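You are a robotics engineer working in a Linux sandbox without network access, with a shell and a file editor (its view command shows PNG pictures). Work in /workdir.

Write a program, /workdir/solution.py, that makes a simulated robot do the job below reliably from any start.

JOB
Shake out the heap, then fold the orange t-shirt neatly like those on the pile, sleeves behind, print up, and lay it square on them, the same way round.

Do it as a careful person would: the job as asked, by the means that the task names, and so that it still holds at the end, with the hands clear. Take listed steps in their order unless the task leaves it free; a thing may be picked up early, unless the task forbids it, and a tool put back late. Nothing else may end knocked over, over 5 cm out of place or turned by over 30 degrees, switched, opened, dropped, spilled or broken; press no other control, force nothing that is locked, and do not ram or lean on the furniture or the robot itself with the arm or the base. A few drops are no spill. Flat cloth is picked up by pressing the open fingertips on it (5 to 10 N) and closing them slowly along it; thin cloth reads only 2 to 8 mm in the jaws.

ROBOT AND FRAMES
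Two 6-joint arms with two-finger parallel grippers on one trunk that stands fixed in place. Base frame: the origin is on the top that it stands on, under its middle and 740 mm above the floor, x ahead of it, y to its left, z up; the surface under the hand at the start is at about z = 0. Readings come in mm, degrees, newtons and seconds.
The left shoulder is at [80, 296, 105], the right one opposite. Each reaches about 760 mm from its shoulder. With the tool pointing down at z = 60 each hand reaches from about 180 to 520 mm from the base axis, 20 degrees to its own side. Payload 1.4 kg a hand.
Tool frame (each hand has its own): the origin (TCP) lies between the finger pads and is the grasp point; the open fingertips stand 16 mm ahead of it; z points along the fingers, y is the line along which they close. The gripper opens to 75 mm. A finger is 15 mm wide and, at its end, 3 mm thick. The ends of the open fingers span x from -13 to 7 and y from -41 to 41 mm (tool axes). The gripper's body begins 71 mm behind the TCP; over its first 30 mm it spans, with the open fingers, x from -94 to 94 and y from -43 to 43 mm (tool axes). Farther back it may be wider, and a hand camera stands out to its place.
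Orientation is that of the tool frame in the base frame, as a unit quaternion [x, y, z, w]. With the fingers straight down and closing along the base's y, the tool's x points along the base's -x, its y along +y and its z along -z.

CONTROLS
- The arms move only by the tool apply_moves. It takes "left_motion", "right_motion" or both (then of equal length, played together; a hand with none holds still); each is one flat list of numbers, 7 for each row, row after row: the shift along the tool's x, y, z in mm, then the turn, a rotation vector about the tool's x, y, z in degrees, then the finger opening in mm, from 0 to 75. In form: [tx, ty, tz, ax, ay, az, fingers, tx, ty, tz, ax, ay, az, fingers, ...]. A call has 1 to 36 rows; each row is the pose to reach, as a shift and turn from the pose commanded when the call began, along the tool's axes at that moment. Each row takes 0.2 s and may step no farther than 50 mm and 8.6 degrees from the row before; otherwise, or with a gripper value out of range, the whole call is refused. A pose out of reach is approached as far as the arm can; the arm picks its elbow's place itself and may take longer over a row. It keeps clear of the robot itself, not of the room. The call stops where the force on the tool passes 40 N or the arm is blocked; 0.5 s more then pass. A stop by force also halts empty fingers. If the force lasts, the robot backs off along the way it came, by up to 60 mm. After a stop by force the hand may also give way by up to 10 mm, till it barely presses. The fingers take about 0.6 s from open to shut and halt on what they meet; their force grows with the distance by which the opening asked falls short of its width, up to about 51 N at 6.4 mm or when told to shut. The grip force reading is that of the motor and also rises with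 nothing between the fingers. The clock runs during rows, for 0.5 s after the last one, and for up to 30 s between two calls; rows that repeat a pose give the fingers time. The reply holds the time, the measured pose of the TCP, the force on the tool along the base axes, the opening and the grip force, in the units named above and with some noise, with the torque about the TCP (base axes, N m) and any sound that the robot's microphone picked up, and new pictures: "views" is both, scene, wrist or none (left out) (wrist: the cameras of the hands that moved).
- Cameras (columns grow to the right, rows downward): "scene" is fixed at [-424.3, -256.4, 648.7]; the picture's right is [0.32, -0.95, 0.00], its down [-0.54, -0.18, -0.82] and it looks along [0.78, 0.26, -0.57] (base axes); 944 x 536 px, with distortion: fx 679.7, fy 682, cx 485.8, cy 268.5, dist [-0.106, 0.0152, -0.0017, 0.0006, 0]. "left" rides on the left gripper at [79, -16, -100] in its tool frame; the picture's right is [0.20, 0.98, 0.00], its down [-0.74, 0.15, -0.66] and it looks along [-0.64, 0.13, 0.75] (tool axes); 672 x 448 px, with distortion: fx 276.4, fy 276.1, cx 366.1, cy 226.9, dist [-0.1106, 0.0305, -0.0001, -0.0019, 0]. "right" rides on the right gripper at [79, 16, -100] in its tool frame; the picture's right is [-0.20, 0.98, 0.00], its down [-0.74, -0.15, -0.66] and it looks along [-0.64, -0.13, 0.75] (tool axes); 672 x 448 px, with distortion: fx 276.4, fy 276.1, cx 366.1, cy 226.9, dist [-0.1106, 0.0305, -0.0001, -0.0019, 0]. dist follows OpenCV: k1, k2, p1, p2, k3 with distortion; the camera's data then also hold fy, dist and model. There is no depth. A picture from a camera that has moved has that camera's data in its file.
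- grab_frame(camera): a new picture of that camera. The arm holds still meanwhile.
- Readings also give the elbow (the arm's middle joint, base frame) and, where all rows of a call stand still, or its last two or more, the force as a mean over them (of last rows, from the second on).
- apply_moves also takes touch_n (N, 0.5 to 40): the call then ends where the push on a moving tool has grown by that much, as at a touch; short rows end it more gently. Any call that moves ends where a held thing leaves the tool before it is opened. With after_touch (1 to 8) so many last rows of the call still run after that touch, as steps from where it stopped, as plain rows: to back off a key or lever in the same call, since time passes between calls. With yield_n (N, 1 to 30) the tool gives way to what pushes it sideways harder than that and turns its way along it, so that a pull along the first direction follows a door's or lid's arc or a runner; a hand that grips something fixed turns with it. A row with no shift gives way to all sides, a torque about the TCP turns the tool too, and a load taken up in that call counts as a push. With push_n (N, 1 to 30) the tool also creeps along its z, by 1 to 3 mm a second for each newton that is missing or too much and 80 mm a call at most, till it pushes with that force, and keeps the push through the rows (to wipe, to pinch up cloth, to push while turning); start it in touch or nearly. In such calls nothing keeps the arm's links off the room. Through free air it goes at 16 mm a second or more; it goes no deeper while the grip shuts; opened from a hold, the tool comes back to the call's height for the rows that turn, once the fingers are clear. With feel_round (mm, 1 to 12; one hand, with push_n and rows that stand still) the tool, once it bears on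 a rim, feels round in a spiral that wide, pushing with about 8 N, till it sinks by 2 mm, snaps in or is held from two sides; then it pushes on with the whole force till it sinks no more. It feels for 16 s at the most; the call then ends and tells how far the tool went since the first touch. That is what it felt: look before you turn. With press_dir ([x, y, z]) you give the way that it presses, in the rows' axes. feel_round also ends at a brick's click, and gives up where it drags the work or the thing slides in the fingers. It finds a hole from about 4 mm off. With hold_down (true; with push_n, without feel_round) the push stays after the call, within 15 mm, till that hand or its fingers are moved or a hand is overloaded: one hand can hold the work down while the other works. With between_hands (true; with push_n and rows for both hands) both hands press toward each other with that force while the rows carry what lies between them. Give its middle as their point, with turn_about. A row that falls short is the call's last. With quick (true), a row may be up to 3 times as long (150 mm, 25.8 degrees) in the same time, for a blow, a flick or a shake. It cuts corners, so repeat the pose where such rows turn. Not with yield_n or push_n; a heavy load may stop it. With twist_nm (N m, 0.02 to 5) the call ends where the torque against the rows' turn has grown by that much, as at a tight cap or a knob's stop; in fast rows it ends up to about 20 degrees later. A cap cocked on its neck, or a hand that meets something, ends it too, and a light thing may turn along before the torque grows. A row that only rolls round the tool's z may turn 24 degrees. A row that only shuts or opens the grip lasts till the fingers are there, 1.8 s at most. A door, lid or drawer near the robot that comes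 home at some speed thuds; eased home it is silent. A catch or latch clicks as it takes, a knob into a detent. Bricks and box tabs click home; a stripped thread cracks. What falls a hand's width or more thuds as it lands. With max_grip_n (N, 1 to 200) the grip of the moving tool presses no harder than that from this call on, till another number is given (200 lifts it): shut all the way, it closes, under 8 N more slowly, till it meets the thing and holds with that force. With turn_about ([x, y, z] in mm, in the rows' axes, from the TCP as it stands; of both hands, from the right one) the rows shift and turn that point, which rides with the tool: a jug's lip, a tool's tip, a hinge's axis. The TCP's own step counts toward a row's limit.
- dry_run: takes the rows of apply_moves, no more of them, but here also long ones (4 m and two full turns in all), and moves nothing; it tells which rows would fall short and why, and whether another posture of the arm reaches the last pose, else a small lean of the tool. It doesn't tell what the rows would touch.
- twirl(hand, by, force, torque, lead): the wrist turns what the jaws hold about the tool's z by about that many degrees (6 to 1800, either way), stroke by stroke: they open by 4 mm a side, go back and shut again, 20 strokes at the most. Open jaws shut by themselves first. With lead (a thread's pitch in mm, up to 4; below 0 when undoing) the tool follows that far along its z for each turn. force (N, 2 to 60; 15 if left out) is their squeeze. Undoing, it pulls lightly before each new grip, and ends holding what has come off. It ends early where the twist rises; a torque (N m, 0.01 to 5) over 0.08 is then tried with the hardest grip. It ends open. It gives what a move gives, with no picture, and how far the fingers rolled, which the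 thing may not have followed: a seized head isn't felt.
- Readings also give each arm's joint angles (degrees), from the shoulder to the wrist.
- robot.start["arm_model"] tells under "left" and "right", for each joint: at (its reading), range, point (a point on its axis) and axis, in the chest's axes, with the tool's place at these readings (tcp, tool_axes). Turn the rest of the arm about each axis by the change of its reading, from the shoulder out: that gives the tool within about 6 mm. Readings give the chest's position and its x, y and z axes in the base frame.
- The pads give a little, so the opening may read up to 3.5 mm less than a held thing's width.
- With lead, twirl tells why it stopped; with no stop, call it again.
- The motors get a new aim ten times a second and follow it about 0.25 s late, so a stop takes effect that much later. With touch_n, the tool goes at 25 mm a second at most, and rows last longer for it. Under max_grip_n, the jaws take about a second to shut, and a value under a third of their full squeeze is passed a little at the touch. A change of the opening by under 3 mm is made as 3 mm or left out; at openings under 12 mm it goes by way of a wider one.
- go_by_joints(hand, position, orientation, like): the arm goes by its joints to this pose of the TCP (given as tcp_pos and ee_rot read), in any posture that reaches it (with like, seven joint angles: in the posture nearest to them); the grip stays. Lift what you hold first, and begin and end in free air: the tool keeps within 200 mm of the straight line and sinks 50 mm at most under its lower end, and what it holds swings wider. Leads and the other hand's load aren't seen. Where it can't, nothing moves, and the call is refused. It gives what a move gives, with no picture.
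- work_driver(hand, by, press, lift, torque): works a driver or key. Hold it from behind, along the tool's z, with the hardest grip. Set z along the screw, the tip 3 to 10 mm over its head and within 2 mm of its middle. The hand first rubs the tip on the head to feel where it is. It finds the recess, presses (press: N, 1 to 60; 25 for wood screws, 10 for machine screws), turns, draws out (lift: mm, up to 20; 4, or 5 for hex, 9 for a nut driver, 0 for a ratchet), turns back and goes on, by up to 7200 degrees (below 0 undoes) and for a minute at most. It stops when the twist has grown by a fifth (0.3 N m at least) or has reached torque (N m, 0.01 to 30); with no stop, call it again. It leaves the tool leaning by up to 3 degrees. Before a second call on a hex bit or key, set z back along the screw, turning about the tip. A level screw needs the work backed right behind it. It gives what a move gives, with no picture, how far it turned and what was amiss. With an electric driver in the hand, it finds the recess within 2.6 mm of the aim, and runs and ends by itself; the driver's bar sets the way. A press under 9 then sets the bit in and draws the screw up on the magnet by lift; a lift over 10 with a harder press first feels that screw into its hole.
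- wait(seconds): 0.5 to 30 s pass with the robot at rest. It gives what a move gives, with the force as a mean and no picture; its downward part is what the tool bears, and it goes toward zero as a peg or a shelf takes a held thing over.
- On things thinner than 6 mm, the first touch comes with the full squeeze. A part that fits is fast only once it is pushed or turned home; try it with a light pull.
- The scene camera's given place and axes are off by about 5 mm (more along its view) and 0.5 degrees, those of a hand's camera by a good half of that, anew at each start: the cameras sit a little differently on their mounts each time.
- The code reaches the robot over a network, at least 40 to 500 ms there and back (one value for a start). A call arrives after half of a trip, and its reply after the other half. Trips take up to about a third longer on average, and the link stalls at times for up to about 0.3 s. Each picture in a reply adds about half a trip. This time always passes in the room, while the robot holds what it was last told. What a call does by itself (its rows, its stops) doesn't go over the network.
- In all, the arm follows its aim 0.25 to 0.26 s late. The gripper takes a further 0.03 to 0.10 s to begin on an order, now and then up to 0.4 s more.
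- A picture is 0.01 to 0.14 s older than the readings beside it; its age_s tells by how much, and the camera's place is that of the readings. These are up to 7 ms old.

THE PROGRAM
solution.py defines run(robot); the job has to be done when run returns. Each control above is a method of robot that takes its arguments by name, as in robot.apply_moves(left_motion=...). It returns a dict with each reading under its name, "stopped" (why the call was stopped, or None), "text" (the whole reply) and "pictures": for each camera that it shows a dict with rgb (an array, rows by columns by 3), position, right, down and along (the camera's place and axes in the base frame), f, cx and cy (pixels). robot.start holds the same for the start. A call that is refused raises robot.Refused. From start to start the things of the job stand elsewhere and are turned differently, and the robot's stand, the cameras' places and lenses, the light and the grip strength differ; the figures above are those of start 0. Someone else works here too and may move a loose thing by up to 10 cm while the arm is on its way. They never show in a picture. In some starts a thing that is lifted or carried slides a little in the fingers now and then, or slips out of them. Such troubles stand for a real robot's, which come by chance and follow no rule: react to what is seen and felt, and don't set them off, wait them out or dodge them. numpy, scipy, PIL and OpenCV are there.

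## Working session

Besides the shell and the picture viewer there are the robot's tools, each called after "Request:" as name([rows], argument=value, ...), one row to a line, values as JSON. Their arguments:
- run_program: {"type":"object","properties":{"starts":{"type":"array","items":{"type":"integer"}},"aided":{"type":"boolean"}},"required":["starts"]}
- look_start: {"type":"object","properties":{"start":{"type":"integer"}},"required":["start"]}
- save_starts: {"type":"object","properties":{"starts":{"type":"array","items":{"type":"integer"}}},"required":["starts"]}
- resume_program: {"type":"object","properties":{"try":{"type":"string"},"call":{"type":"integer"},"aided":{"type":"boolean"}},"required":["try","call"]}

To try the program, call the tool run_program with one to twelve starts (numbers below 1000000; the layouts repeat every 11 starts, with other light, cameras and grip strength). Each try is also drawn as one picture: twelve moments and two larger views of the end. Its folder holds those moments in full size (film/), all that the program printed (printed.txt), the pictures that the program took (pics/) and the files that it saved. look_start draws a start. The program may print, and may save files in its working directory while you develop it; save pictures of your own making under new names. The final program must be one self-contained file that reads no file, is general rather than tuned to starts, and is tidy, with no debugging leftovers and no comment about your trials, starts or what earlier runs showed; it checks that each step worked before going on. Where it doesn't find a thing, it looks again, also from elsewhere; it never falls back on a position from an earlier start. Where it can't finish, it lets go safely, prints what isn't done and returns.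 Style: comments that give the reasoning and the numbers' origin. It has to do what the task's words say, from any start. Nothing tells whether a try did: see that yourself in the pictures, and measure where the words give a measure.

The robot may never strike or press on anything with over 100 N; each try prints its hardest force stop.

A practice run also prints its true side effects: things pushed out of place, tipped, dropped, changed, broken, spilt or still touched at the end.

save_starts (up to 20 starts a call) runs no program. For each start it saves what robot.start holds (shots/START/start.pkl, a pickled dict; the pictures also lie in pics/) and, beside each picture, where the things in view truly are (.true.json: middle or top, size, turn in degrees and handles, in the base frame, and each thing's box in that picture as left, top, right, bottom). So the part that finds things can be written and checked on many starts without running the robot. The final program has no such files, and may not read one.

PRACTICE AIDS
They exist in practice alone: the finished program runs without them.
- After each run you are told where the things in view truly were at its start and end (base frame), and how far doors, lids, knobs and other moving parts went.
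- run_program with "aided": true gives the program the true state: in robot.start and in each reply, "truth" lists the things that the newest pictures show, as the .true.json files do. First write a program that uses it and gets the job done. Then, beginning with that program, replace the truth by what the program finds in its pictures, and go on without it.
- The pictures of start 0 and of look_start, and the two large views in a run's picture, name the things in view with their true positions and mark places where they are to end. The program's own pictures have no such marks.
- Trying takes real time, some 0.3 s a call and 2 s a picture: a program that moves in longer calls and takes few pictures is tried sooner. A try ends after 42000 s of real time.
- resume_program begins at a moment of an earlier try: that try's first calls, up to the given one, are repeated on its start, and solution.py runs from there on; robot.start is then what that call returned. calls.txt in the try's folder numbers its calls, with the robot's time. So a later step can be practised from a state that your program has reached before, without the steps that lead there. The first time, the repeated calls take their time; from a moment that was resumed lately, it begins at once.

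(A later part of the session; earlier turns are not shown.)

```bash
cd /workdir; cat src/d_hands.py
```

```text
# ---------------------------------------------------------------- handling cloth

# Joint postures; the arms mirror each other, so one list does for both.
SURVEY = np.array([7.0, -20, 97, 83, 46, 102])      # camera 440 mm over the table's middle, looking down
PARKED = np.array([-2.0, -30, 100, 82, 90, 0])      # out of the other arm's way
LIFTED = np.array([-2.0, -35, 70, 70, 90, 0])       # and out of its view, should it have to look across
LOOKOUTS = np.array([[22.0, -8, 92, 84, 90, -60], [-5, -14, 102, 64, 90, 50]])      # the wrist rolled either way

SCOOP_TILT = 40.0       # as flat as the hand can lie before its body meets the table


def low_posture(h, outward, roll):
    """A first guess at the joints that put the hand on the table in this direction from its base, rolled so far."""
    return np.array([-SIDE[h] * outward, 5, 115, 50, 90, np.clip(SIDE[h] * roll, -110, 110)])


class Hands(Mover):
    """Looks at cloth, pinches it, and carries it."""

    def __init__(self, robot):
        super().__init__(robot)
        self.wood = {}              # the table's colour, by camera
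        self.eyes = HANDS           # the hands whose cameras are of use
        self.lead = "right"         # the hand on the side where the table is longer, and the pile can wait
        self.misses = 0             # how often the fingers have just taken nothing; each try then differs a little

    def settle_in(self):
        """Looks over the table from several postures, to learn its colour, its ends and the arms' errors."""
        pictures = [self.picture(camera, data) for camera, data in self.robot.start["pictures"].items()]
        for q in (*LOOKOUTS, SURVEY):
            self.go(dict.fromkeys(HANDS, q), {"hold": HANDS, "rows": 2})
            pictures += [self.picture(h) for h in HANDS]
        pictures.append(self.picture("scene"))
        for camera in (*HANDS, "scene"):
            own = [p for p in pictures if (p.hand or "scene") == camera]
            self.wood[camera] = wood_colour(own)
            for p in own:
                p.wood = self.wood[camera]
        glare = {h: np.mean([(p.rgb[..., 0] > 250)[p.free > 0].mean() for p in pictures if p.hand == h]) for h in HANDS}
        self.eyes = [h for h in HANDS if glare[h] < max(0.55, min(glare.values()) + 0.01)]
        if calibrate(pictures, self.arms) < 50:
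            raise Trouble("the cameras show too little of the table to guide the hands")
        measure_room(pictures, self.room)
        self.lead = "left" if self.room.left > -self.room.right else "right"
        log('calib', self.room.far, self.room.left, self.room.right, glare, self.eyes); save_state(self, pictures)  #D
        return [p for p in pictures if p.hand in (*self.eyes, None)]

    def picture(self, camera, data=None):
        data = data or self.grab(camera)
        hand = camera if camera in HANDS else None
        p = Picture(data, hand, self.joints(hand) if hand else None)
        if hand:
            tcp, axes, _ = self.arms[hand].true_pose(p.q)
            p.place, p.axes = self.arms[hand].lens(tcp[0], axes[0])
        balls = [self.arms[h].balls(self.joints(h))[:9 if h == hand else None] for h in HANDS]
        p.free, p.wood = unhidden(p, np.vstack(balls + [self.room.fixed[:4]])), self.wood.get(camera)
        return p

    def grab(self, camera):
        reply = self.robot.grab_frame(camera=camera)
        self.reply = {**self.reply, **reply}
        return reply["pictures"][camera]

    def go(self, *steps, **options):
        """A move that is to run to its end.

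        Where the robot won't follow, the rest is planned more cautiously, and at last as a single step."""
        why = self.move(*steps, **options)
        for self.room.caution, direct in ((8.0, False), (20.0, True)):
            if why == "out of reach":
                self.anchor()
                rest = [{key: value for step in self.unplayed for key, value in step.items()}] if direct else self.unplayed
                why = self.move(*rest, **options)
        self.room.caution = 0.0
        if why:
            raise Trouble("a move was cut short: " + why)

    def press(self, *steps):
        """A gentle move against the table. A brief jolt may stop it there; it is then taken up once more."""
        if self.move(*steps):
            self.anchor()
            self.go(*self.unplayed)

    def natural(self, h, xy, z, yaw=None):
        """An easy pose at this place: leaning away from the arm's base the more the higher it is.

        With `yaw` the hand rolls, as far as it can, to close square to that heading."""
        outward = heading(np.asarray(xy) - self.arms[h].base)
        roll = 0.0 if yaw is None else np.clip(outward - yaw, -108, 108)
        return xyz(xy, z), tool(outward, np.interp(z, [80, 380, 540], [0, 50, 85])) @ turn([0, 0, roll])

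    def yaw(self, h):
        """The hand's heading, square to its closing line, counted on from the arm's own without a wrap."""
        arm = self.arms[h]
        outward = heading(arm.tip()[:2] - arm.base)
        return outward + wrap(heading(arm.orientation()[:, 1]) - 90 - outward)

    def travel(self, goal, grip):
        """Takes empty hands to these postures: together, or one after the other where that keeps them apart."""
        def crowding(steps):
            q, worst = {h: self.arms[h].q for h in HANDS}, 0.0
            for step in steps:
                path = {h: np.linspace(q[h], step.get(h, q[h]), 12) for h in HANDS}
                read = {h: self.arms[h].read_pose(path[h])[2] for h in HANDS}
                worst += sum(arm.crowding(path[h], arm.true_pose(path[h])[2], read[h], read[OTHER[h]]).max(1).sum()
                             for h, arm in self.arms.items())
                q = {**q, **step}
            return worst + 20 * len(steps)

        orders = [[goal]] + [[{h: goal[h]}, goal] for h in goal] + [[{OTHER[h]: PARKED}, {h: goal[h]}, goal] for h in goal]
        self.go(*[{**step, "grip": grip} for step in min(orders, key=crowding)])

    def look_at(self, target, height=340.0, offset=(0, 0)):
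        """A picture of the target from about so high over it, and so far to the side."""
        h = max(self.eyes, key=lambda h: SIDE[h] * target[1])
        arm = self.arms[h]
        lens_at = arm.lens_at + arm.mount_shift
        ray = turn(arm.mount_turn) @ arm.lens_axes @ unit([0, -0.42, 1.0])      # clear of the hand's own fingers

        def task(tcp, axes):
            place = tcp + axes @ lens_at
            return np.hstack([300 * (axes @ ray - unit(target - place)),
                              (place - target - xyz(offset, height)) * [0.3, 0.3, 0.5]])

        outward = heading(target[:2] - arm.base)
        idle = LIFTED if SIDE[h] * target[1] < -150 else PARKED
        found = [self.solve({h: task}, {h: np.array([-SIDE[h] * outward, -20, 100, 80, 90, roll]), OTHER[h]: idle})
                 for roll in (-90, 0, 90)]
        self.travel(min(found, key=lambda f: f[1])[0], OPEN)
        self.robot.wait(seconds=0.5)
        return self.picture(h)

    def survey(self, z=3.0):
        """The shirt as both hands see it from above, with further looks at what is hidden from there."""
        self.travel(dict.fromkeys(HANDS, SURVEY), OPEN)
        self.robot.wait(seconds=0.5)
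        pictures = [self.picture(h) for h in self.eyes]
        if len(pictures) == 1:
            pictures.append(self.look_at(xyz((260, -80 * SIDE[self.eyes[0]]), 0), 400))
        for _ in range(2):
            sight = Sight(pictures, self.room, z)
            hidden = sight.unseen[sight.unseen[:, 0] > 90]          # nearer than that, no hand can pinch anyway
            if len(hidden) < 8:
                break
            spot = hidden[np.linalg.norm(hidden - sight.centre, axis=1).argmin()]
            pictures.append(self.look_at(xyz(spot, 0)))
        self.anchor()
        return Sight(pictures, self.room, z)

    def inspect(self, spot, z, colour):
        """A close look from above, from more sides where a part of the outline is hidden."""
        pictures = []
        for offset in ((45, 20), (-50, -20), (0, 60)):
            pictures.append(self.look_at(xyz(spot, z), 340, offset))
            grid = Grid((spot[0] - 260, spot[0] + 260), (spot[1] - 260, spot[1] + 260), 2.0)
            sight = Sight(pictures, self.room, z, grid, colour)
            if len(pictures) > 1 and len(sight.unseen) < 25 and np.linalg.norm(sight.centre - spot) < 70:
                break
            spot = sight.centre
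        self.anchor()
        return sight

    def search(self, guess, z, colour):
        """Yields close looks at what has this colour: first at the guessed place, then all along the table."""
        places = [np.array([230.0, y]) for y in np.linspace(self.room.right + 190, self.room.left - 190, 4)]
        for spot in [guess] + sorted(places, key=lambda place: abs(place[1] - guess[1])):
            try:
                yield self.inspect(spot, z, colour)
            except Trouble:
                self.anchor()

    def find_shirt(self):
        try:
            return self.survey()
        except Trouble:
            self.anchor()
        for sight in self.search(np.array([230.0, 560 * SIDE[self.lead]]), 10, redness):
            return sight
        raise Trouble("the orange shirt is not to be seen on the table")

    def pinch_postures(self, grasps, turning=0.0):
        """The best postures for {hand: (spot, heading along which it closes)}, and their cost.

        Of a hand's two ways round, that one is preferred which leaves room for `turning` afterwards."""
        choices, parked = [], dict.fromkeys(HANDS, PARKED)
        for h, (spot, closing) in grasps.items():
            yaw = heading(spot - self.arms[h].base)
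            # Each hand is first placed alone, leaning away from the other, so that they meet from their own sides.
            away = unit(spot - np.mean([s for s, _ in grasps.values()], 0))
            lean = turn(15 * np.cross([0, 0, 1], xyz(away, 0)))
            choices.append([(h, reach(xyz(spot, 0), tool(yaw + roll), (1.5, 0.2, 0.4)),
                             self.postures({h: (xyz(spot, 0), lean @ tool(yaw + roll))},
                                           {**parked, h: low_posture(h, yaw, roll)})[h],
                             0.01 * (yaw + roll + turning + 35 * SIDE[h]) ** 2)
                            for roll in wrap(closing + np.array([90, 270]) - yaw) if abs(roll) < 130])
        found = []
        for choice in itertools.product(*choices):
            q, cost = self.solve({h: task for h, task, _, _ in choice}, {**parked, **{h: seed for h, _, seed, _ in choice}})
            found.append((cost + sum(twist for _, _, _, twist in choice), q, cost))
        return min(found, key=lambda f: f[0])[1:]

    def plan(self, path):
        """The worst cost and the postures along a path of {hand: (tip, axes, firmness)}, with each hand either way round."""
        options, parked = [], dict.fromkeys(HANDS, PARKED)
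        for h, (tip, axes, _) in path[0].items():
            outward, own = heading(tip[:2] - self.arms[h].base), []
            # Each hand is first placed alone, leaning away from the other, so that they meet from their own sides.
            away = unit(xyz(tip - path[0].get(OTHER[h], path[0][h])[0], 0))
            lean = turn(30 * np.cross([0, 0, 1], away))
            for flip in (turn([0, 0, 0]), turn([0, 0, 180])):
                roll = wrap(heading((axes @ flip)[:, 1]) - 90 - outward)
                if abs(roll) < 140:
                    seed = {**parked, h: low_posture(h, outward, roll)}
                    own.append((h, flip, self.postures({h: (tip, lean @ axes @ flip)}, seed)[h]))
            options.append(own)
        found = []
        for choice in itertools.product(*options):
            tasks = [{h: reach(step[h][0], step[h][1] @ flip, step[h][2]) for h, flip, _ in choice} for step in path]
            solved = [self.solve(tasks[0], {**parked, **{h: seed for h, _, seed in choice}})]
            for task in tasks[1:]:
                solved.append(self.solve(task, solved[-1][0]))
            # Hands this close together have many poor ways of wedging, so each posture is also tried from the next.
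            for k in reversed(range(len(path) - 1)):
                solved[k] = min(solved[k], self.solve(tasks[k], solved[k + 1][0]), key=lambda f: f[1])
            found.append((max(cost for _, cost in solved), [q for q, _ in solved]))
            log('  plan', [round(cost) for _, cost in solved])  #D
        return min(found, key=lambda f: f[0], default=(np.inf, None))

    def approach(self, hands, q, z, grip, aside=0.0):
        """Brings the empty hands to the height z over these postures.

        Two hands come in from farther apart, and if need be from so far `aside`, each on its own side."""
        above = self.postures({h: self.raised(h, z, q[h]) for h in hands}, q)
        tips = {h: self.arms[h].tip(above[h]) for h in hands}
        apart = {h: [0, SIDE[h] * aside, 25] + (0 if aside else 45) * unit(tips[h] - tips.get(OTHER[h], tips[h])) for h in hands}
        self.travel(self.postures({h: (tips[h] + apart[h], self.arms[h].orientation(above[h])) for h in hands}, above), grip)
        self.go({**{h: above[h] for h in hands}, "straight": True})

    def follow(self, hands, postures, pace):
        self.go(*[{**{h: q[h] for h in hands}, "straight": True} for q in postures], pace=pace)

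    def raised(self, h, z, q=None):
        """The hand's pose with its fingertips at another height."""
        arm = self.arms[h]
        return xyz(arm.tip(q), z), arm.orientation(q)

    def shut(self, hands, poses, opening):
        """Closes the jaws in a second, while the hands follow poses(share closed, extra depth)."""
        # Rows that only shut the grip wait for the fingers, so the push is varied a little from row to row.
        # Cloth that slips along a closing finger is reported as lost, which ends the call: then go on closing.
        for _ in range(4):
            done = 1 - max(self.arms[h].grip for h in hands) / opening
            shares = [share for share in (0.17, 0.34, 0.51, 0.68, 1.0) if share > done + 0.05 or share == 1]
            rows = [{**poses(share, 2.5 * (k % 2)), "grip": opening * (1 - share)} for k, share in enumerate(shares, 1)]
            if not self.move(poses(done, 0), *rows, {**poses(1, 0), "rows": 2}):
                return
        raise Trouble("the fingers could not close on the cloth")

    def pinch(self, grasps, opening=40.0, hover=60.0, turning=0.0, floor=0.0):
        """Presses the open fingertips on the cloth with 7 N (the arm gives 1 mm a newton) and closes them."""
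        q, cost = self.pinch_postures(grasps, turning)
        if cost > 900:
            raise Trouble("the hands can't get at the cloth there")
        if len(grasps) == 2 and grasps["left"][0][1] - grasps["right"][0][1] < 150:
            self.approach(HANDS, q, floor + hover, opening, 70.0)          # one behind the other, a hand may catch on a camera
        else:
            self.travel(self.postures({h: self.raised(h, floor + hover, q[h]) for h in grasps}, q), opening)
        self.press({**{h: self.raised(h, floor + 14, q[h]) for h in grasps}, "pace": 0.6},
                   {**{h: self.raised(h, floor - 4, q[h]) for h in grasps}, "rows": 2})
        level = {h: self.arms[h].tip(self.joints(h))[2] for h in grasps}
        log('level', level)  #D
        self.shut(grasps, lambda share, more: {h: self.raised(h, level[h] - 7 - more, q[h]) for h in grasps}, opening)
        if not all(self.holds(h) for h in grasps):
            self.release(list(grasps))
            raise Missed("a pinch took no cloth")

    def scoop(self, edges, onward, bite, opening, floor=0.0):
        """Takes folded edges {hand: (spot, way in)}: the lower finger slides under and the upper one comes down.

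        Returns the postures for `onward`, the path that is to follow."""
        def pose(h, axes, depth, z, gap):
            across = axes[:, 1] * np.sign(axes[2, 1])             # from the lower finger to the upper one
            return xyz(edges[h][0] + depth * edges[h][1], z) + (gap / 2 + 2) * across, axes

        taking = [{h: (*pose(h, tilted(-edges[h][1], SCOOP_TILT), depth, floor, gap), (1.0, 0.5, 0.6)) for h in edges}
                  for depth, gap in ((-14, opening), (bite, 0))]
        cost, postures = self.plan(taking + onward)
        if cost > 900:
            raise Trouble("the hands can't get at the folded shirt")
        hands, axes = list(edges), {h: self.arms[h].orientation(postures[0][h]) for h in edges}

        def poses(depth, z, gap):
            return {h: pose(h, axes[h], depth, z[h] if isinstance(z, dict) else z, gap) for h in hands}

        self.approach(hands, postures[0], floor + 85, opening)
        self.press({**poses(-14, floor + 12, opening), "pace": 0.6}, {**poses(-14, floor - 3, opening), "rows": 2})
        level = {h: self.arms[h].tip(self.joints(h))[2] - pose(h, axes[h], 0, 0, opening)[0][2] for h in hands}
        log('level', level)  #D
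        try:
            self.press({**poses(bite - 6, {h: level[h] - 4 + self.misses for h in hands}, opening), "rows": 4})
            self.shut(hands, lambda share, more: poses(bite - 6 * (1 - share), {h: level[h] - 3 - more for h in hands},
                                                       opening * (1 - share)), opening)
            self.check_hold(hands, 3.0)         # four layers and more read over 3.5 mm
        except Trouble:
            self.anchor()
            self.withdraw(hands, 45.0)
            raise Missed("the fingers did not get round all layers") from None
        return postures[2:]

    def withdraw(self, hands, opening=26.0):
        """Lets go of a scooped edge: the fingers come out along themselves, and only then rise."""
        poses = {h: (self.arms[h].tip(), self.arms[h].orientation()) for h in hands}
        self.go(*[{**{h: (tip - back * xyz(unit(axes[:2, 2]), 0) + [0, 0, rise], axes) for h, (tip, axes) in poses.items()},
                   "grip": opening, "rows": 3} for back, rise in ((0, 7), (38, 16), (48, 90))])

    def holds(self, h, least=0.7):
        """Empty jaws read 0, and one doubled layer reads 2 mm."""
        return self.reply[h + "_opening"] > least

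    def check_hold(self, hands, least=0.7):
        for h in hands:
            if not self.holds(h, least):
                raise Trouble("the %s hand holds no cloth" % h)

    def release(self, hands, opening=30.0, away=(0, 0), height=70.0):
        tips = {h: self.arms[h].tip() for h in hands}
        self.go({**{h: self.raised(h, tips[h][2] + 7) for h in hands}, "grip": opening, "rows": 3},
                {**{h: (xyz(tips[h][:2] + away, tips[h][2] + height), self.arms[h].orientation()) for h in hands}, "pace": 0.7})

    def shake(self, hands, times=2, drop=100.0):
        top = {h: self.arms[h].q for h in hands}
        low = self.postures({h: self.raised(h, self.arms[h].tip()[2] - drop) for h in hands},
                            {h: self.arms[h].q for h in HANDS})
        self.go(*[{h: low[h] for h in hands}, top] * times, {**top, "rows": 2}, quick=True)

    def hoist(self, h, goal):
        """Lifts the shirt till it hangs free over the goal. The hand goes round its base, and rises early on a long way."""
        arm = self.arms[h]
        *here, z = arm.tip()
        ways = np.array([here, goal]) - arm.base
        polar, steps = np.array([[np.linalg.norm(way), heading(way)] for way in ways]), []
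        for share in np.linspace(0, 1, 5):
            radius, bearing = (1 - share) * polar[0] + share * polar[1]
            spot = np.minimum(arm.base + radius * direction(bearing), [self.room.far - 70, np.inf])
            risen = share * max(1.0, np.linalg.norm(ways[1] - ways[0]) / 300)
            steps.append({h: self.natural(h, spot, max(z, np.interp(risen, [0, 0.5, 1], [130, 350, 510])))})
        self.go(*steps)
        self.check_hold([h])

    def trail(self, h, x=255.0):
        """Lets the shirt hang from one hand, shakes it, and trails it out along the table."""
        self.hoist(h, (x, 0))
        self.shake([h])
        self.check_hold([h])
        self.go(*[{h: self.natural(h, (x, SIDE[h] * y), z)} for y, z in ((-170, 410), (30, 170), (215, 20))])
        self.check_hold([h])
        self.release([h])


class Line:
    """The stretch of cloth between the two hands; they turn with it, so that it isn't twisted."""

    def __init__(self, hands):
        self.hands = hands
        left, right = (hands.arms[h].tip()[:2] for h in HANDS)
        self.centre, self.span = (left + right) / 2, np.linalg.norm(left - right)
        self.heading = 90 + wrap(heading(left - right) - 90)
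        self.skew = {h: hands.yaw(h) - self.heading for h in HANDS}

    def at(self, centre, z, along=90.0, span=None):
        half = (span or self.span) / 2 * direction(along)
        return {h: self.hands.natural(h, np.asarray(centre) + SIDE[h] * half, z, along + self.skew[h]) for h in HANDS}

    def hang(self, x, z, longest):
        """Lifts the line, turns it parallel to the wall, and draws it taut."""
        hands, goal = self.hands, np.array([x, 0.0])
        self.span = min(self.span, longest) - 20
        hands.go({h: hands.raised(h, 45) for h in HANDS},
                 self.at(0.7 * self.centre + 0.3 * goal, 0.55 * z, 0.7 * self.heading + 27), self.at(goal, z))
        hands.check_hold(HANDS)
        hands.move(self.at(goal, z, span=longest), touch_n=4.0)
        self.span = np.linalg.norm(np.subtract(*[hands.arms[h].tip(hands.joints(h)) for h in HANDS])) - 4
        hands.go(self.at(goal, z))
        hands.check_hold(HANDS)

    def lay(self, path):
        """Takes the line through these points (x, z), with a pause for the swing at the first, and lets go."""
        first, *rest = (self.at((x, 0), z) for x, z in path)
        self.hands.go(first, {**first, "rows": 2}, *rest, pace=0.7)
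        self.let_go()

    def fling(self, out, down, end):
        """Lays the line by way of these poses, and lets go.

        0.4 s to the first swings the cloth's end out ahead; 0.4 s to the second sets it down a quarter of a swing later."""
        hands = self.hands
        postures = [hands.postures(down, hands.postures(out, {h: hands.arms[h].q for h in HANDS}))]
        # Two quick rows turn a hand by 50 degrees at most; so that the timing holds, what exceeds 30 is turned beforehand.
        for aims in (out, {h: (hands.arms[h].tip(), hands.arms[h].orientation()) for h in HANDS}):
            eased = {}
            for h, (tip, axes) in aims.items():
                later = hands.arms[h].orientation(postures[0][h])
                back = turn_between(later, axes)
                eased[h] = (tip, later @ turn(unit(back) * min(30.0, np.linalg.norm(back))))
            postures.insert(0, hands.postures(eased, postures[0]))
        if max(hands.stretch_of(h, hands.arms[h].q, postures[0][h]) for h in HANDS) > 1:
            hands.follow(HANDS, postures[:1], 1.0)
        hands.go(*[{**q, "straight": True, "rows": 2} for q in postures[1:]], {**end, "pace": 0.7 / 3}, quick=True)
        self.let_go()

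    def let_go(self):
        self.hands.check_hold(HANDS)
        self.hands.release(HANDS)
```

```bash
cd /workdir; cat src/e_spread.py
```

```text
# ---------------------------------------------------------------- shaking out

# The shirt, measured lying flat (mm): its body's width, and from the collar's tips to the print's middle.
BODY, PRINT_DOWN = 280.0, 126.0
PATIENCE = 1800.0           # seconds after which the shirt is not taken up again: some eighty handlings


class Flat:
    """What is seen of the hem, and of the yoke at the other end if the shirt lies open."""

    def __init__(self, sight):
        self.sight = sight
        self.hem, self.down, self.hem_width, misfit = sight.hem()
        # A hem with a corner folded in is narrower; so are many other edges, and it has to fit better.
        self.hem_misfit = misfit + 1.4 * (self.hem_width < 232)
        self.open = self.face_up = self.whole_print = False
        if sight.area < 72000:
            return
        # The whole print covers 4000 mm2; a pleat may hide much of it.
        (emblem, area), found = sight.emblem(), []
        ways = direction(heading(Box(sight, direction(0)).up) + np.arange(0, 360, 90)).T
        # A flat yoke fits to 2 or 3 mm and a crumpled one to 4 or more; without a hem across from it, it must fit well.
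        for down, limit in [(way, 2.6) for way in ways] + [(self.down, 3.2 if area > 500 else 3.7)] * int(misfit < 4.6):
            for side in (1, -1):            # either shoulder may be tucked under
                top, up, off = sight.yoke(-down, YOKE[side * YOKE[:, 1] <= 70])
                hem = sight.border(sight.centre, down)
                print_fits = area <= 500 or np.linalg.norm(top - PRINT_DOWN * up - emblem) < 45
                if off < limit and (top - hem) @ up > 270 and print_fits:
                    found.append((off - limit, top, up, hem, down))
        if found:
            _, self.top, self.up, self.hem, self.down = min(found, key=lambda f: f[0])
            self.open, self.face_up, self.whole_print = True, area > 500, area > 2900
            log('  flat: yoke %.1f print %.0f up %s length %.0f' % (_, area, self.face_up, (self.top - self.hem) @ self.up))  #D

    def at_shoulder(self, across):
        """A place to pinch on the shoulder, so far to the left of the collar's middle, if the cloth reaches there."""
        start, out = self.top - 100 * self.up, np.sign(across) * left_of(self.up)
        room = (self.sight.border(start, out) - start) @ out - 14
        return self.sight.border(start + min(abs(across), room) * out, self.up) - 20 * self.up

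    def at_hem(self, across):
        """A place to pinch on the hem, so far to the same side, as measured from that side's edge."""
        out = -np.sign(across) * left_of(self.down)
        edge = self.sight.border(self.hem - 50 * self.down, out)
        return self.sight.border(edge - (BODY / 2 - abs(across)) * out, self.down) - 18 * self.down


class Spreader(Hands):
    """Gets from a heap to a shirt that lies flat and print up."""

    def best_grasps(self, grasps, turning=0.0):
        """The grasps, with either hand turned a little where it can't otherwise get there."""
        found = []
        for turns in sorted(itertools.product((0, 35, -35), repeat=len(grasps)), key=np.count_nonzero):
            tried = {h: (spot, closing + t) for (h, (spot, closing)), t in zip(grasps.items(), turns)}
            found.append((self.pinch_postures(tried, turning)[1] + 50 * np.count_nonzero(turns), tried))
            if found[-1][0] < 150:
                break
        return min(found, key=lambda f: f[0])

    def within_reach(self, spot):
        """The nearest place that is clear of the mast and of the wall."""
        return np.array([np.clip(spot[0], 100, self.room.far - 42), spot[1]])

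    def corner_grasp(self, sight, corner):
        way = sight.inward(corner)
        return self.within_reach(corner + (17 + 9 * self.misses) * way), heading(way) + 90

    def pair(self, grasps):
        return dict(zip(HANDS, sorted(grasps, key=lambda g: -g[0][1])))

    def floor(self, spot):
        """The height of what lies under the cloth here; None where that changes too near for a pinch."""
        return 0.0

    def take(self, sight, point):
        """Pinches the shirt at the outline's point nearest to this one that a hand can get at. Returns that hand."""
        for corner in [point] + sorted(sight.outline[::12], key=lambda p: np.linalg.norm(p - point)):
            spot, closing = self.corner_grasp(sight, corner)
            if self.floor(spot) is None or sight.grid.read(sight.depth, spot[None]) < 4:
                continue
            for h in sorted(HANDS, key=lambda h: -SIDE[h] * spot[1]):
                cost, grasp = self.best_grasps({h: (spot, closing)})
                if cost < 200:
                    show(sight, 'take', [spot], spy=self.robot)  #D
                    self.pinch(grasp, hover=90, floor=self.floor(spot))
                    return h
        raise Trouble("no hand can get at the shirt")

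    def spread_by(self, sight, pairs, lengthwise):
        """Draws the shirt taut by the first pair of corners within reach, and lays it down with the rest trailing.

        If they prove no farther apart than the hem's, it is laid `lengthwise` if that is wanted. Returns how it was laid."""
        grasps = min((self.best_grasps(self.pair([self.corner_grasp(sight, c) for c in corners])) for corners in pairs),
                     key=lambda f: max(f[0], 300))[1]
        show(sight, 'spread', [g[0] for g in grasps.values()], spy=self.robot)  #D
        self.pinch(grasps, opening=38)
        line = Line(self)
        line.hang(290, 370, 445)
        log('span', line.span)  #D
        if lengthwise and 215 < line.span < BODY + 8:
            self.go(line.at((280, 0), 400))
            self.lay_lengthwise(line)
            return "lengthwise"
        x, far = np.interp(line.span, [260, 440], [135, 185]), self.room.far - 50       # a long line has to clear the arms' feet
        line.lay([(far, 370), (far, 300), (x + 10, 90), (x, 14)])
        return "spread"

    def hang_by_hem(self, flat):
        """The same face stays up if the left hand takes the first grasp; that is wanted if it is the print's."""
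        grasps = [(self.within_reach(flat.at_hem(across)), heading(flat.down)) for across in (-118, 118)]
        found = [self.best_grasps(dict(zip(HANDS, order))) + (order is grasps,) for order in (grasps, grasps[::-1])
                 if order[0][0][1] > order[1][0][1] - 120]
        grasps = min(found, key=lambda f: f[0] + 400 * (flat.open and f[2] != flat.face_up))[1]
        show(flat.sight, 'hem', [g[0] for g in grasps.values()], spy=self.robot)  #D
        self.pinch(grasps, opening=36)
        line = Line(self)
        line.hang(280, 400, BODY + 5)
        log('span', line.span)  #D
        return line

    def lay_lengthwise(self, line):
        """Shakes the shirt as it hangs by one end, and lays it away from the robot.

        It is longer than the table is deep, so a pleat below the print takes up the rest."""
        self.shake(HANDS, 1)
        length, near, far = 365.0, 122.0, self.room.far - 62
        back = (length - 5 - (far - near)) / 2          # the pleat is three layers thick
        turn_at = near + 0.6 * length
        line.lay([(near, length), (near + 60, length - 60), (turn_at, 0.4 * length),
                  (turn_at - back, 0.4 * length - back), (far, 10)])

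    def side_grasps(self, flat, at_shoulder, at_hem):
        """The cost, the grasps and the turn for hanging the shirt by a line along it, so far from its middle."""
        side = SIDE[self.lead]
        closing, turning = heading(flat.up) + 90, wrap(90 * side - heading(flat.up))
        grasps = {self.lead: (self.within_reach(flat.at_shoulder(side * at_shoulder)), closing),
                  OTHER[self.lead]: (self.within_reach(flat.at_hem(side * at_hem)), closing)}
        return *self.best_grasps(grasps, turning), turning

    def lay_crosswise(self, flat, at_shoulder, at_hem):
        """Hangs the shirt by a line along it, and lays it down turned over.

        It is laid away from the robot with its collar to the leading hand's side, and what lay beyond the line ends on top."""
        side, (_, grasps, turning) = SIDE[self.lead], self.side_grasps(flat, at_shoulder, at_hem)
        show(flat.sight, 'side%d' % at_shoulder, [g[0] for g in grasps.values()], [flat.top + YOKE @ [flat.up, left_of(flat.up)]], spy=self.robot); log('cost', _)  #D
        self.pinch(grasps, opening=34, turning=turning)
        line, depth = Line(self), BODY / 2 + at_shoulder
        line.hang(320, depth + 100, 362)
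        log('span', line.span)  #D
        self.shake(HANDS, 1, 60)
        # The lower sleeve hangs 70 mm below the body and has to land nearer to the robot than a hand can come at
        # that height, or the body is laid on it. So it is flung there, and then the hem's end comes in as well.
        line.fling(line.at((147, -8 * side), depth + 72, 90 + 9 * side), line.at((148, -8 * side), depth + 2, 90 - 4 * side),
                   line.at((self.room.far - 67, -8 * side), 10))

    def trailing_corners(self, sight, done):
        """The pairs of corners on the wall's side, the better one first.

        Where only one trails after a spread, or a sleeve does, the other is an end of the spread line."""
        x, y = sight.outline.T
        ends = [sight.corner(side * y - 1000 * (x > x.min() + 110)) for side in (1, -1)]
        start = max(x.max() - 130, max(ends[0][0], ends[1][0]) + 35 if done[-1] == "spread" else 0)
        if x.max() < start + 25:
            return []
        corners = [sight.corner(sight.outline @ unit([1.2, side]) - 1000 * (x < start)) for side in (1, -1)]
        gap, tip = np.linalg.norm(corners[0] - corners[1]), max(corners, key=lambda corner: corner[0])
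        # A trailing sleeve leaves a notch at the armpit; the hem's end has none.
        trailing = sight.outline[x > start].astype(np.float32)
        notch = max(cv2.pointPolygonTest(cv2.convexHull(trailing), tuple(map(float, p)), True) for p in trailing)
        log('  notch %.0f gap %.0f' % (notch, gap), 100 * sight.fill(corners))  #D
        both_trail = abs(corners[0][0] - corners[1][0]) < 95 and tip[0] - np.mean(ends, 0)[0] > 100
        hem_like = 235 < gap < 310 and notch < 17 and both_trail
        if hem_like or np.ptp(x) > 255 and gap > 150:
            return [corners]
        # A hem's corner hangs nearer to the other one than to the collar. A sleeve's, which is 205 mm from the
        # collar's farther tip, goes better with the other sleeve; but that guess is not made twice running.
        sleeve = 190 < gap < 216 and done.count("spread") % 2 == 1
        return [[tip, end] for end in sorted(ends, key=lambda end: np.linalg.norm(end - tip), reverse=bool(sleeve))]

    def next_corners(self, flat, done):
        """The pairs of corners by which to go on: those that hung lowest, for the same line again would undo no twist."""
        sight = flat.sight
        if done[-1] == "trail":
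            # Hem and sleeve lie 430 mm apart; a shirt that hung by its middle trails less far.
            ends = sight.ends()
            return [ends] * int(np.linalg.norm(ends[0] - ends[1]) > (385 if len(done) == 1 else 340))
        if done.count("spread") >= 6:
            return []
        if done[-1] == "spread" or flat.open:
            return self.trailing_corners(sight, done)
        x = sight.outline[:, 0]
        corners = [sight.corner(sight.outline @ unit([-0.6, side]) - 1000 * (x > x.min() + 150)) for side in (1, -1)]
        return [corners] * int(np.linalg.norm(corners[0] - corners[1]) > 150)

    def hem_is_next(self, flat, done):
        """Whether a hem shows by which the shirt is worth hanging. The line that was just held is straight in any case."""
        if flat.hem_misfit > (4.6 if done and done[-1] != "trail" else 3.6) or flat.sight.area < 50000:
            return False
        near = abs(heading(flat.down)) > 110
        if done[-1:] == ["lengthwise"]:
            nearly_flat = flat.sight.area > 74000 and flat.hem_misfit < 4.2
            return done[-2:-1] != ["lengthwise"] and flat.hem_width > 250 and (near or nearly_flat)
        return not (near and done[-1:] == ["spread"])

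    def shake_out(self):
        """Hanging from any point, a shirt's lowest point is a corner; held by two corners it shows others.

        That leads from corner to corner to the hem, by which the whole shirt can be laid flat."""
        done, tail = [], None           # the steps since the shirt last hung from one hand, and the side it trailed to
        self.misses = 0
        while self.reply["time"] < PATIENCE:
            sight = self.find_shirt()
            last = done[-1] if done else None
            hopeful = last != "failed" and len(done) < 10
            if time.time() - T0 > LIMIT: raise SystemError('wall limit')  #D
            try:
                flat = Flat(sight)
                log('  after', last, 'hem %.1f area %.0f' % (flat.hem_misfit, sight.area))  #D
                # Only these two ways of laying leave the side that is to be taken free of folds.
                final = flat.whole_print and last in ("lengthwise", "crosswise")
                across = (92, 88) if final else (128, 128)
                ready = flat.open and self.side_grasps(flat, *across)[0] < 600
                if ready and final:
                    return flat
                pairs = self.next_corners(flat, done) if done and hopeful else []
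                if ready and last != "failed" and done.count("crosswise") < 4:
                    self.lay_crosswise(flat, *across)
                    done.append("crosswise")
                elif hopeful and self.hem_is_next(flat, done):
                    self.lay_lengthwise(self.hang_by_hem(flat))
                    done.append("lengthwise")
                elif pairs:
                    done.append(self.spread_by(sight, pairs, last in ("trail", "spread")))
                else:
                    out = sight.outline - sight.centre
                    merit = SIDE[tail] * out[:, 1] if last == "trail" else np.linalg.norm(out, axis=1)
                    h = self.take(sight, sight.corner(merit))
                    self.trail(h)
                    done, tail = done + ["trail"] if last == "trail" else ["trail"], OTHER[h]
                self.misses = 0
            except Missed:
                log('MISSED')  #D
                self.misses += 1
                if self.misses > 2:
                    done, self.misses = ["failed"], 0
            except Trouble:
                log('TROUBLE', traceback.format_exc().splitlines()[-1])  #D
                tail = self.put_down()
                done = ["trail"] if tail else ["failed"]
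        raise Trouble("the shirt could not be laid flat")

    def put_down(self):
        """Lays down whatever the hands still hold. Returns the side to which it trails from one hand, if it does."""
        self.anchor()
        holding = [h for h in HANDS if self.arms[h].grip == 0 and self.holds(h)]
        idle = [h for h in HANDS if h not in holding]
        if idle:
            self.move({**{h: self.raised(h, max(self.arms[h].tip()[2], 80)) for h in idle}, "grip": 30.0})
        if len(holding) == 1:
            self.move({idle[0]: PARKED, "grip": OPEN})
            try:
                self.trail(holding[0])
                return idle[0]
            except Trouble:
                self.anchor()
        if holding:
            self.move({h: self.natural(h, (240, SIDE[h] * 130), 70) for h in holding})
            self.release(holding)
        return None
```

```bash
cd /workdir; cat src/g_fold.py src/h_job.py
```

```text
# ---------------------------------------------------------------- folding

class Strip:
    """The shirt lying crosswise, back up and collar to the given side, with its far side folded in."""

    def __init__(self, sight, side):
        self.sight, along = sight, side * sight.outline[:, 1]
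        edge = np.array([sight.border(np.array([sight.centre[0], side * t]), direction(0))
                         for t in np.linspace(along.min() + 30, along.max() - 70, 12)])
        slope, offset = np.polyfit(edge[:, 1], edge[:, 0], 1)
        self.up = side * unit([slope, 1.0])
        self.inward = side * left_of(self.up)
        self.top, _, misfit = sight.yoke(self.up, YOKE[np.abs(YOKE[:, 1]) <= 63])
        self.half = (self.top - [offset, 0]) @ self.inward
        self.origin = self.top - self.half * self.inward
        self.length = (self.top - sight.border(self.top - 200 * self.up, -self.up)) @ self.up
        self.widths = np.array([self.width(down) for down in (60, 100, 140, 200, 280, self.length - 30)])
        log('strip half %.0f length %.0f misfit %.1f head %.0f out %.0f print %.0f' % (self.half, self.length, misfit, heading(self.up), -self.across(sight.outline).min(), sight.emblem()[1]), np.round(self.widths), self.origin)  #D
        show(sight, 'strip', [self.top], [[self.at(0, 0), self.at(self.length, 0), self.at(self.length, self.widths[-1]), self.at(0, self.widths[0])]], z=sight.z)  #D
        # The limits are those that still give a packet within the stated 25 mm and 15 mm.
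        if misfit > 5.5 or not 61 < self.half < 102 or not 350 < self.length < 410 or sight.emblem()[1] > 700:
            raise Trouble("the shirt does not lie smooth on its front")
        if abs(slope) > 0.25 or self.across(sight.outline).min() < -18:
            raise Trouble("the shirt's far side is not folded in straight")

    def at(self, down, across):
        """The place so far down from the collar's tips, and so far in from the far edge."""
        return self.origin - down * self.up + across * self.inward

    def across(self, point):
        return (point - self.origin) @ self.inward

    def width(self, down):
        return self.across(self.sight.border(self.at(down, 40), self.inward))


class Packet(Box):
    """The folded shirt, and what is wrong with it: it is to be square, of the size `like`, with its print below the collar."""

    def __init__(self, sight, up, like):
        super().__init__(sight, up)
        self.sight, (emblem, area) = sight, sight.emblem()
        self.fault, self.excess = None, self.size - like
        frame = np.array([self.up, left_of(self.up)])
        outline = (sight.outline - self.centre) @ frame.T
        show_box(None, sight, self, 'packet', sight.z); log('  print', area, None if emblem is None else frame @ (emblem - self.centre), 'extent', outline.min(0), outline.max(0), 'like', like)  #D
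        # The collar droops over the hem, which brings its tips 12 mm nearer to the print.
        print_at = [outline[:, 0].max() - PRINT_DOWN + 12, 0]
        if self.fill < 0.87 or np.abs(self.excess).max() > 24 or (np.abs(outline) - self.size / 2).max() > 16:
            self.fault = "the folded shirt is not square, or not as large as those on the pile"
        elif area < 2600 or np.abs(frame @ (emblem - self.centre) - print_at).max() > 25:
            self.fault = "the folded shirt does not show its collar and print in the middle"

    def checked(self):
        if self.fault:
            raise Trouble(self.fault)
        return self


class Folder(Pusher):
    """Folds the flat shirt and lays it on the pile."""

    def fold_near_side(self, strip):
        """Takes the near sleeve's tip and the hem's corner over a line that mirrors the far edge."""
        sight, up, inward = strip.sight, strip.up, strip.inward
        # The cloth is springy and spreads by some 18 mm when it is doubled again.
        width = np.clip(2 * strip.half, *(2 * self.half[1] + np.array([-16, -6])))
        lines = {self.lead: width + 4, OTHER[self.lead]: width - 6}
        if strip.length < 366:          # stretched out, the shirt measures 390 mm
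            raise Trouble("a pleat is left across the shirt")
        if not width + 25 < strip.widths[-1] < BODY - 25:
            raise Trouble("one of the hem's corners is not where it should be")
        # The sleeve's upper corner, 120 mm down and 205 mm from the middle, draws the shoulder along; the lower one doesn't.
        tip = sight.outline[(strip.across(sight.outline) - 0.6 * np.abs((strip.top - sight.outline) @ up - 120)).argmax()]
        if strip.across(tip) < strip.half + 168:
            raise Trouble("the near sleeve is tucked under")
        side = sight.border(strip.at(strip.length - 40, width), inward)
        corner, way = sight.border(side - 13 * inward, -up) + 13 * up, sight.inward(tip)
        _, grasps = self.best_grasps({OTHER[self.lead]: (corner, heading(inward)),
                                      self.lead: (self.within_reach(tip + 15 * way), heading(way))})
        log('cost', _, 'sleeve tip', strip.across(tip), 'width', width)  #D
        show(sight, 'fold1', [g[0] for g in grasps.values()] + [strip.top], [[strip.at(0, 0), strip.at(strip.length, 0), strip.at(strip.length, width - 10), strip.at(0, width)]], spy=self.robot)  #D
        self.pinch(grasps, opening=30)
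        start = {h: self.arms[h].tip()[:2] for h in HANDS}
        # The fold's loop and the height at which the hands let go take up 24 mm.
        travel = {h: 2 * (strip.across(start[h]) - lines[h]) - 24 for h in HANDS}
        axes = {h: tool(self.yaw(h)) for h in HANDS}
        log('travel', travel)  #D

        def pose(h, share):
            gone, left = share * travel[h], (1 - share) * travel[h]
            z = min(0.4 * travel[h] + 18, 24 + 0.95 * gone, 18 + left)
            spot = start[h] - gone * inward + 12 * share * up * (h == self.lead)         # or the shoulder sags toward the hem
            return xyz(spot, z), turn(35 * share * np.cross([0, 0, 1], xyz(-inward, 0))) @ axes[h]

        self.go(*[{h: pose(h, share) for h in HANDS} for share in (0.05, 0.2, 0.35, 0.5, 0.65, 0.8, 0.92, 1)], pace=0.55)
        self.release(HANDS, 28, -8 * inward, 60)

    def fold_in_half(self, strip):
        """Takes both shoulders over to the hem, which brings the print to the top."""
        if np.abs(strip.widths - 2 * self.half[1] + 8).max() > 28:
            raise Trouble("the shirt's sides are not folded in evenly")
        # The hands hold 44 mm below the collar's tips: any lower, and the collar flops back.
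        # The near shoulder has sagged while it hung, so the place on it is taken from its outline.
        up, opening, loft = strip.up, 38.0, 85.0
        far, near, width, slant = self.lead, OTHER[self.lead], np.median(strip.widths[:3]), unit(strip.up + strip.inward)
        shoulder = strip.sight.border(strip.at(80, width - 55), slant)
        anchors = {far: strip.at(44, 15), near: shoulder - (21.5 + 4.5 * self.misses) * slant}
        # The collar lies flat only well past the hem, and the cloth in the jaws and the loops take some 45 mm of the way.
        aside = ((strip.widths[-1] + strip.widths[3]) / 2 - width) / 2
        ends = {h: strip.at(strip.length + 66 - (strip.top - spot) @ up, strip.across(spot) + aside)
                for h, spot in anchors.items()}
        found = []
        for slants in ((45, 35), (30, 35), (60, 35), (45, 15), (15, 50), (15, 35)):       # turned apart till both hands have room
            outs = {h: direction(heading(up) - SIDE[h] * slant) for h, slant in zip((near, far), slants)}
            path = [{h: (xyz(anchors[h] + gap / 2 * outs[h], 0), tilted(outs[h], 6), (1.5, 0.2, 0.4)) for h in HANDS}
                    for gap in (opening, 0)]
            for share, z, pitch, firm in ((0.04, 30, 0, 0.4), (0.25, loft, 0, 0.3), (0.5, loft, 0, 0.3),
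                                          (0.78, loft, -10, 0.3), (1, 24, -15, 0.5)):
                nod = turn(pitch * np.cross([0, 0, 1], xyz(up, 0)))
                path.append({h: (xyz(anchors[h] + share * (ends[h] - anchors[h]), z), nod @ tilted(outs[h], 0), (firm, 0.2, 0.4))
                             for h in HANDS})
            found.append((*self.plan(path), outs))
            log('  half', slants, '%.0f' % found[-1][0])  #D
            if found[-1][0] < 200:
                break
        cost, postures, outs = min(found, key=lambda f: f[0])
        show(strip.sight, 'half', list(anchors.values()) + [anchors[h] + opening * outs[h] for h in HANDS] + list(ends.values()), spy=self.robot)  #D
        if cost > 1500:
            raise Trouble("the hands can't get at the shoulders")
        q = postures[0]
        self.approach(HANDS, q, 60, opening)
        self.press({**{h: self.raised(h, 18, q[h]) for h in HANDS}, "pace": 0.6},
                   {**{h: self.raised(h, -2, q[h]) for h in HANDS}, "rows": 2})
        level = {h: self.arms[h].tip(self.joints(h))[2] for h in HANDS}
        log('level', level)  #D

        def sweep(share, more):
            """The inner finger stays in its place, and the outer one sweeps all layers of the shoulder against it."""
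            return {h: (xyz(anchors[h] + (1 - share) * opening / 2 * outs[h], level[h] - 7 - 2 * share - more),
                        self.arms[h].orientation(q[h])) for h in HANDS}

        self.shut(HANDS, sweep, opening)
        least = 2.2 if self.misses < 2 else 0.7         # with its flap, a shoulder reads 2.6 mm or more
        if not all(self.holds(h, least) for h in HANDS):
            self.release(HANDS)
            raise Missed("a hand did not get all layers of its shoulder")
        self.follow(HANDS, postures[2:], 0.55)
        shots(self, 'down', ('scene',))  #D
        # The opening fingers brush on for 30 mm, which lays the collar flat.
        poses = {h: (self.arms[h].tip(), self.arms[h].orientation()) for h in HANDS}
        self.go(*[{**{h: (tip + xyz(-ahead * up, rise), axes) for h, (tip, axes) in poses.items()}, "grip": 24.0, "rows": 3}
                  for ahead, rise in ((0, 5), (30, 10), (35, 70))])

    def swing_round(self, packet, goal):
        """Tows the packet by the middle of its fold to the goal; it swings round behind the hand like a trailer."""
        h, up = self.lead, packet.up
        edge = packet.sight.border(packet.centre, -up)
        hitch, course, path = edge + 16 * up, heading(up), []
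        # A square that is dragged by its edge pivots about a point 140 mm behind the grip.
        for step in np.tile((goal - hitch) / 6, (6, 1)):
            axle = hitch + 140 * direction(course)
            hitch = hitch + step
            course += wrap(heading(axle - hitch) - course)
            path.append({h: (xyz(hitch, 14), tilted(-direction(course), SCOOP_TILT), (0.4, 0.4, 0.6))})
        log('course', course)  #D
        self.follow([h], self.scoop({h: (edge, up)}, path, 16, 58), 0.45)
        self.withdraw([h])

    def carry(self, packet, floor=0.0):
        """Lifts the packet by both sides just below the shoulders, and lays it on the pile with its fold first."""
        up, down, bite = packet.up, 62.0, 20.0
        ahead, hang, pile_up = packet.size[0] / 2 - down, packet.size[0] - down, direction(self.pile[2])
        outs = {h: SIDE[h] * left_of(up) for h in HANDS}
        edges = {h: (packet.sight.border(packet.centre + ahead * up, out), -out) for h, out in outs.items()}
        span = np.linalg.norm(edges["left"][0] - edges["right"][0]) - 2 * bite
        start, end = (edges["left"][0] + edges["right"][0]) / 2, self.pile[:2] + ahead * pile_up
        # The hanging packet lags behind the hands' turn, and lands 5 degrees short of their heading.
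        turning = wrap(self.pile[2] + 5 * SIDE[self.lead] - heading(up))

        def pose(centre, z, turned, raised):
            way = direction(heading(up) + turned * turning)
            nod = turn(raised * 40 * np.cross(xyz(way, 0), [0, 0, 1]))          # the jaws turn with the hanging cloth
            return {h: (xyz(centre + span / 2 * out, z), nod @ tilted(out, SCOOP_TILT), (0.3, 0.3, 0.3))
                    for h, out in zip(HANDS, (left_of(way), -left_of(way)))}

        # Up and down, the hands follow the curve on which the cloth peels off without being dragged.
        high, lifted, over = PILE_TOP + hang + 30, start - 0.75 * hang * up, end - (hang + 5) * pile_up
        path = [pose(start - 0.08 * hang * up, floor + 0.3 * hang, 0, 0.3),
                pose(start - 0.35 * hang * up, floor + 0.7 * hang, 0, 0.7),
                pose(lifted, high, 0, 1), pose((lifted + over) / 2, high, 0.5, 1), pose(over, high, 1, 1),
                pose(over + 10 * pile_up, high - 35, 1, 1),
                pose(end - 0.38 * hang * pile_up, PILE_TOP + 0.65 * hang, 1, 0.6),
                pose(end - 0.1 * hang * pile_up, PILE_TOP + 0.3 * hang, 1, 0.25),
                pose(end, PILE_TOP + 8, 1, 0)]
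        postures = self.scoop(edges, path, bite, 62, floor)
        self.follow(HANDS, postures[:5] + postures[4:5] * 2, 0.5)           # with a pause for the swing
        shots(self, 'over')  #D
        self.check_hold(HANDS)
        self.follow(HANDS, postures[5:], 0.4)
        self.withdraw(HANDS)


# ---------------------------------------------------------------- the job

# The shirt is handled between the arms. Both hands can lay it on the pile only there, too, so the pile is
# slid in for that and back afterwards. Places are (x, y toward the leading hand's side).
STACKING, WAITING, READY, ASIDE, BEYOND = np.array([[278.0, 200], [295, 400], [170, -70], [250, -130], [230, 625]])


class Worker(Folder):
    """Takes the steps in their order, and starts afresh from the heap where one of them went wrong."""

    home = None         # the pose in which the pile is to be left

    def place(self, spot):
        return spot * [1, SIDE[self.lead]]

    def insist(self, step):
        """Looks and tries again where the fingers took nothing."""
        for self.misses in range(3):
            try:
                return step()
            except Missed:
                log('MISSED')  #D
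                continue
        raise Trouble("the fingers keep missing the cloth")

    def check_pile(self):
        """Looks at the pile afresh. If someone has moved it meanwhile, it is to end moved as much."""
        before = self.pile
        self.find_pile(before)
        if np.linalg.norm((self.pile - before)[:2]) > 35:
            self.home = self.home + self.pile - before
            log('PILE MOVED', self.pile - before)  #D

    def set_aside(self, spot):
        """Puts the shirt down in a heap at this place."""
        sight = self.find_shirt()
        h = self.take(sight, sight.corner(-np.linalg.norm(sight.outline - spot, axis=1)))
        self.hoist(h, spot)
        self.go(*[{h: self.natural(h, spot, z), "pace": 0.7} for z in (300, 60)])
        self.release([h])

    def make_room(self):
        """Slides the pile out from between the arms, if it is there, after taking the shirt off it and out of its way."""
        side = SIDE[self.lead]
        if abs(self.pile[1]) > WAITING[1] - 50:
            return
        in_the_way = side * (self.find_shirt().centre[1] - self.pile[1]) > 150
        self.insist(lambda: self.set_aside(self.place(BEYOND if in_the_way else ASIDE)))
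        self.load = None
        self.find_pile(self.pile)
        if self.slide([*self.place(WAITING), self.home[2]], np.array([20, 12, 20]))[0] > 70:
            raise Trouble("the pile could not be slid out of the way")

    def packet(self, up, on_pile=False):
        sight = self.inspect(self.pile[:2], LOAD_OUTLINE, redness) if on_pile else self.survey(20)
        return Packet(sight, up, 2 * self.half + [0, 6])          # the pile's rounded sides make it look 6 mm narrower

    def fold(self):
        """Folds the shirt, and leaves it turned so that both hands can take it by its sides. Returns the packet."""
        side = SIDE[self.lead]
        # Each pinch gathers some cloth: the fold comes up to 10 mm inside the place where the fingers took it.
        self.insist(lambda: self.lay_crosswise(self.shake_out(), self.half[1] + 6, self.half[1] + 2))
        self.insist(lambda: self.fold_near_side(Strip(self.survey(8), side)))
        self.insist(lambda: self.fold_in_half(Strip(self.survey(10), side)))
        self.insist(lambda: self.swing_round(self.packet(direction(-90 * side)).checked(), self.place(READY)))
        return self.packet(direction(-45 * side)).checked()

    def stack(self, packet):
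        """Fetches the pile and lays the packet on it, and again unless it lies there with 5 mm to spare on every limit."""
        self.check_pile()
        self.slide([*self.place(STACKING), 0], np.array([12, 22, 9]), packet.corners())
        self.insist(lambda: self.carry(self.packet(packet.up).checked()))
        up = direction(self.pile[2])
        for again in (True, True, False):
            packet = self.packet(up, on_pile=True)
            extent = np.percentile((packet.sight.outline - self.pile[:2]) @ np.array([up, left_of(up)]).T, [1, 99], axis=0)
            self.load = np.r_[packet.centre - self.pile[:2], wrap(heading(packet.up) - self.pile[2])]
            log('STACK load', self.load, 'edges', (np.abs(extent) - self.half - [0, 3]).ravel(), packet.fault, packet.excess)  #D
            square = np.abs(np.abs(extent) - self.half - [0, 3]).max() < 20 and abs(self.load[2]) < 14
            if square and not packet.fault and np.abs(packet.excess).max() < 20:
                return
            if not again or packet.fill < 0.8:
                raise Trouble(packet.fault or "the folded shirt does not lie square on the pile")
            self.insist(lambda: self.carry(self.packet(up, on_pile=True), PILE_TOP))

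    def slide_home(self):
        """Returns whether the pile is back, within the stated 50 mm and 30 degrees less the cameras' error."""
        shift, turned = self.slide(self.home, np.array([14, 14, 8]))
        return shift < 38 and turned < 22

    def look_round(self):
        pictures = self.settle_in()
        try:
            guess = Sight(pictures, self.room, PILE_TOP, Grid((-60, 470), (-800, 800), 4.0), blueness).centre
        except Trouble:
            guess = self.place(WAITING)
        self.find_pile(guess)
        self.home = self.pile

    def work(self):
        self.look_round()
        while True:
            try:
                self.make_room()
                self.stack(self.fold())
                back = self.slide_home()
                self.packet(direction(self.pile[2]), on_pile=True).checked()
                break
            except Trouble as trouble:
                log('REDO', traceback.format_exc().splitlines()[-1])  #D
                if self.reply["time"] > PATIENCE - 200:         # too late to get the shirt flat again
                    raise
                print("Starting afresh:", trouble)
                self.put_down()
        if not back:
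            raise Trouble("the pile is not quite back in its place")

    def leave(self):
        """After a failure: puts the shirt down and, if it can, the pile back."""
        self.put_down()
        if self.home is not None and not self.slide_home():
            raise Trouble("the pile could not be slid back")


def run(robot):
    worker = Worker(robot)
    for step in (worker.work, worker.leave):
        try:
            step()
            break
        except (Trouble, robot.Refused) as trouble:
            print("Not done:", trouble)
    worker.anchor()
    worker.move({**dict.fromkeys(HANDS, PARKED), "grip": OPEN})
```

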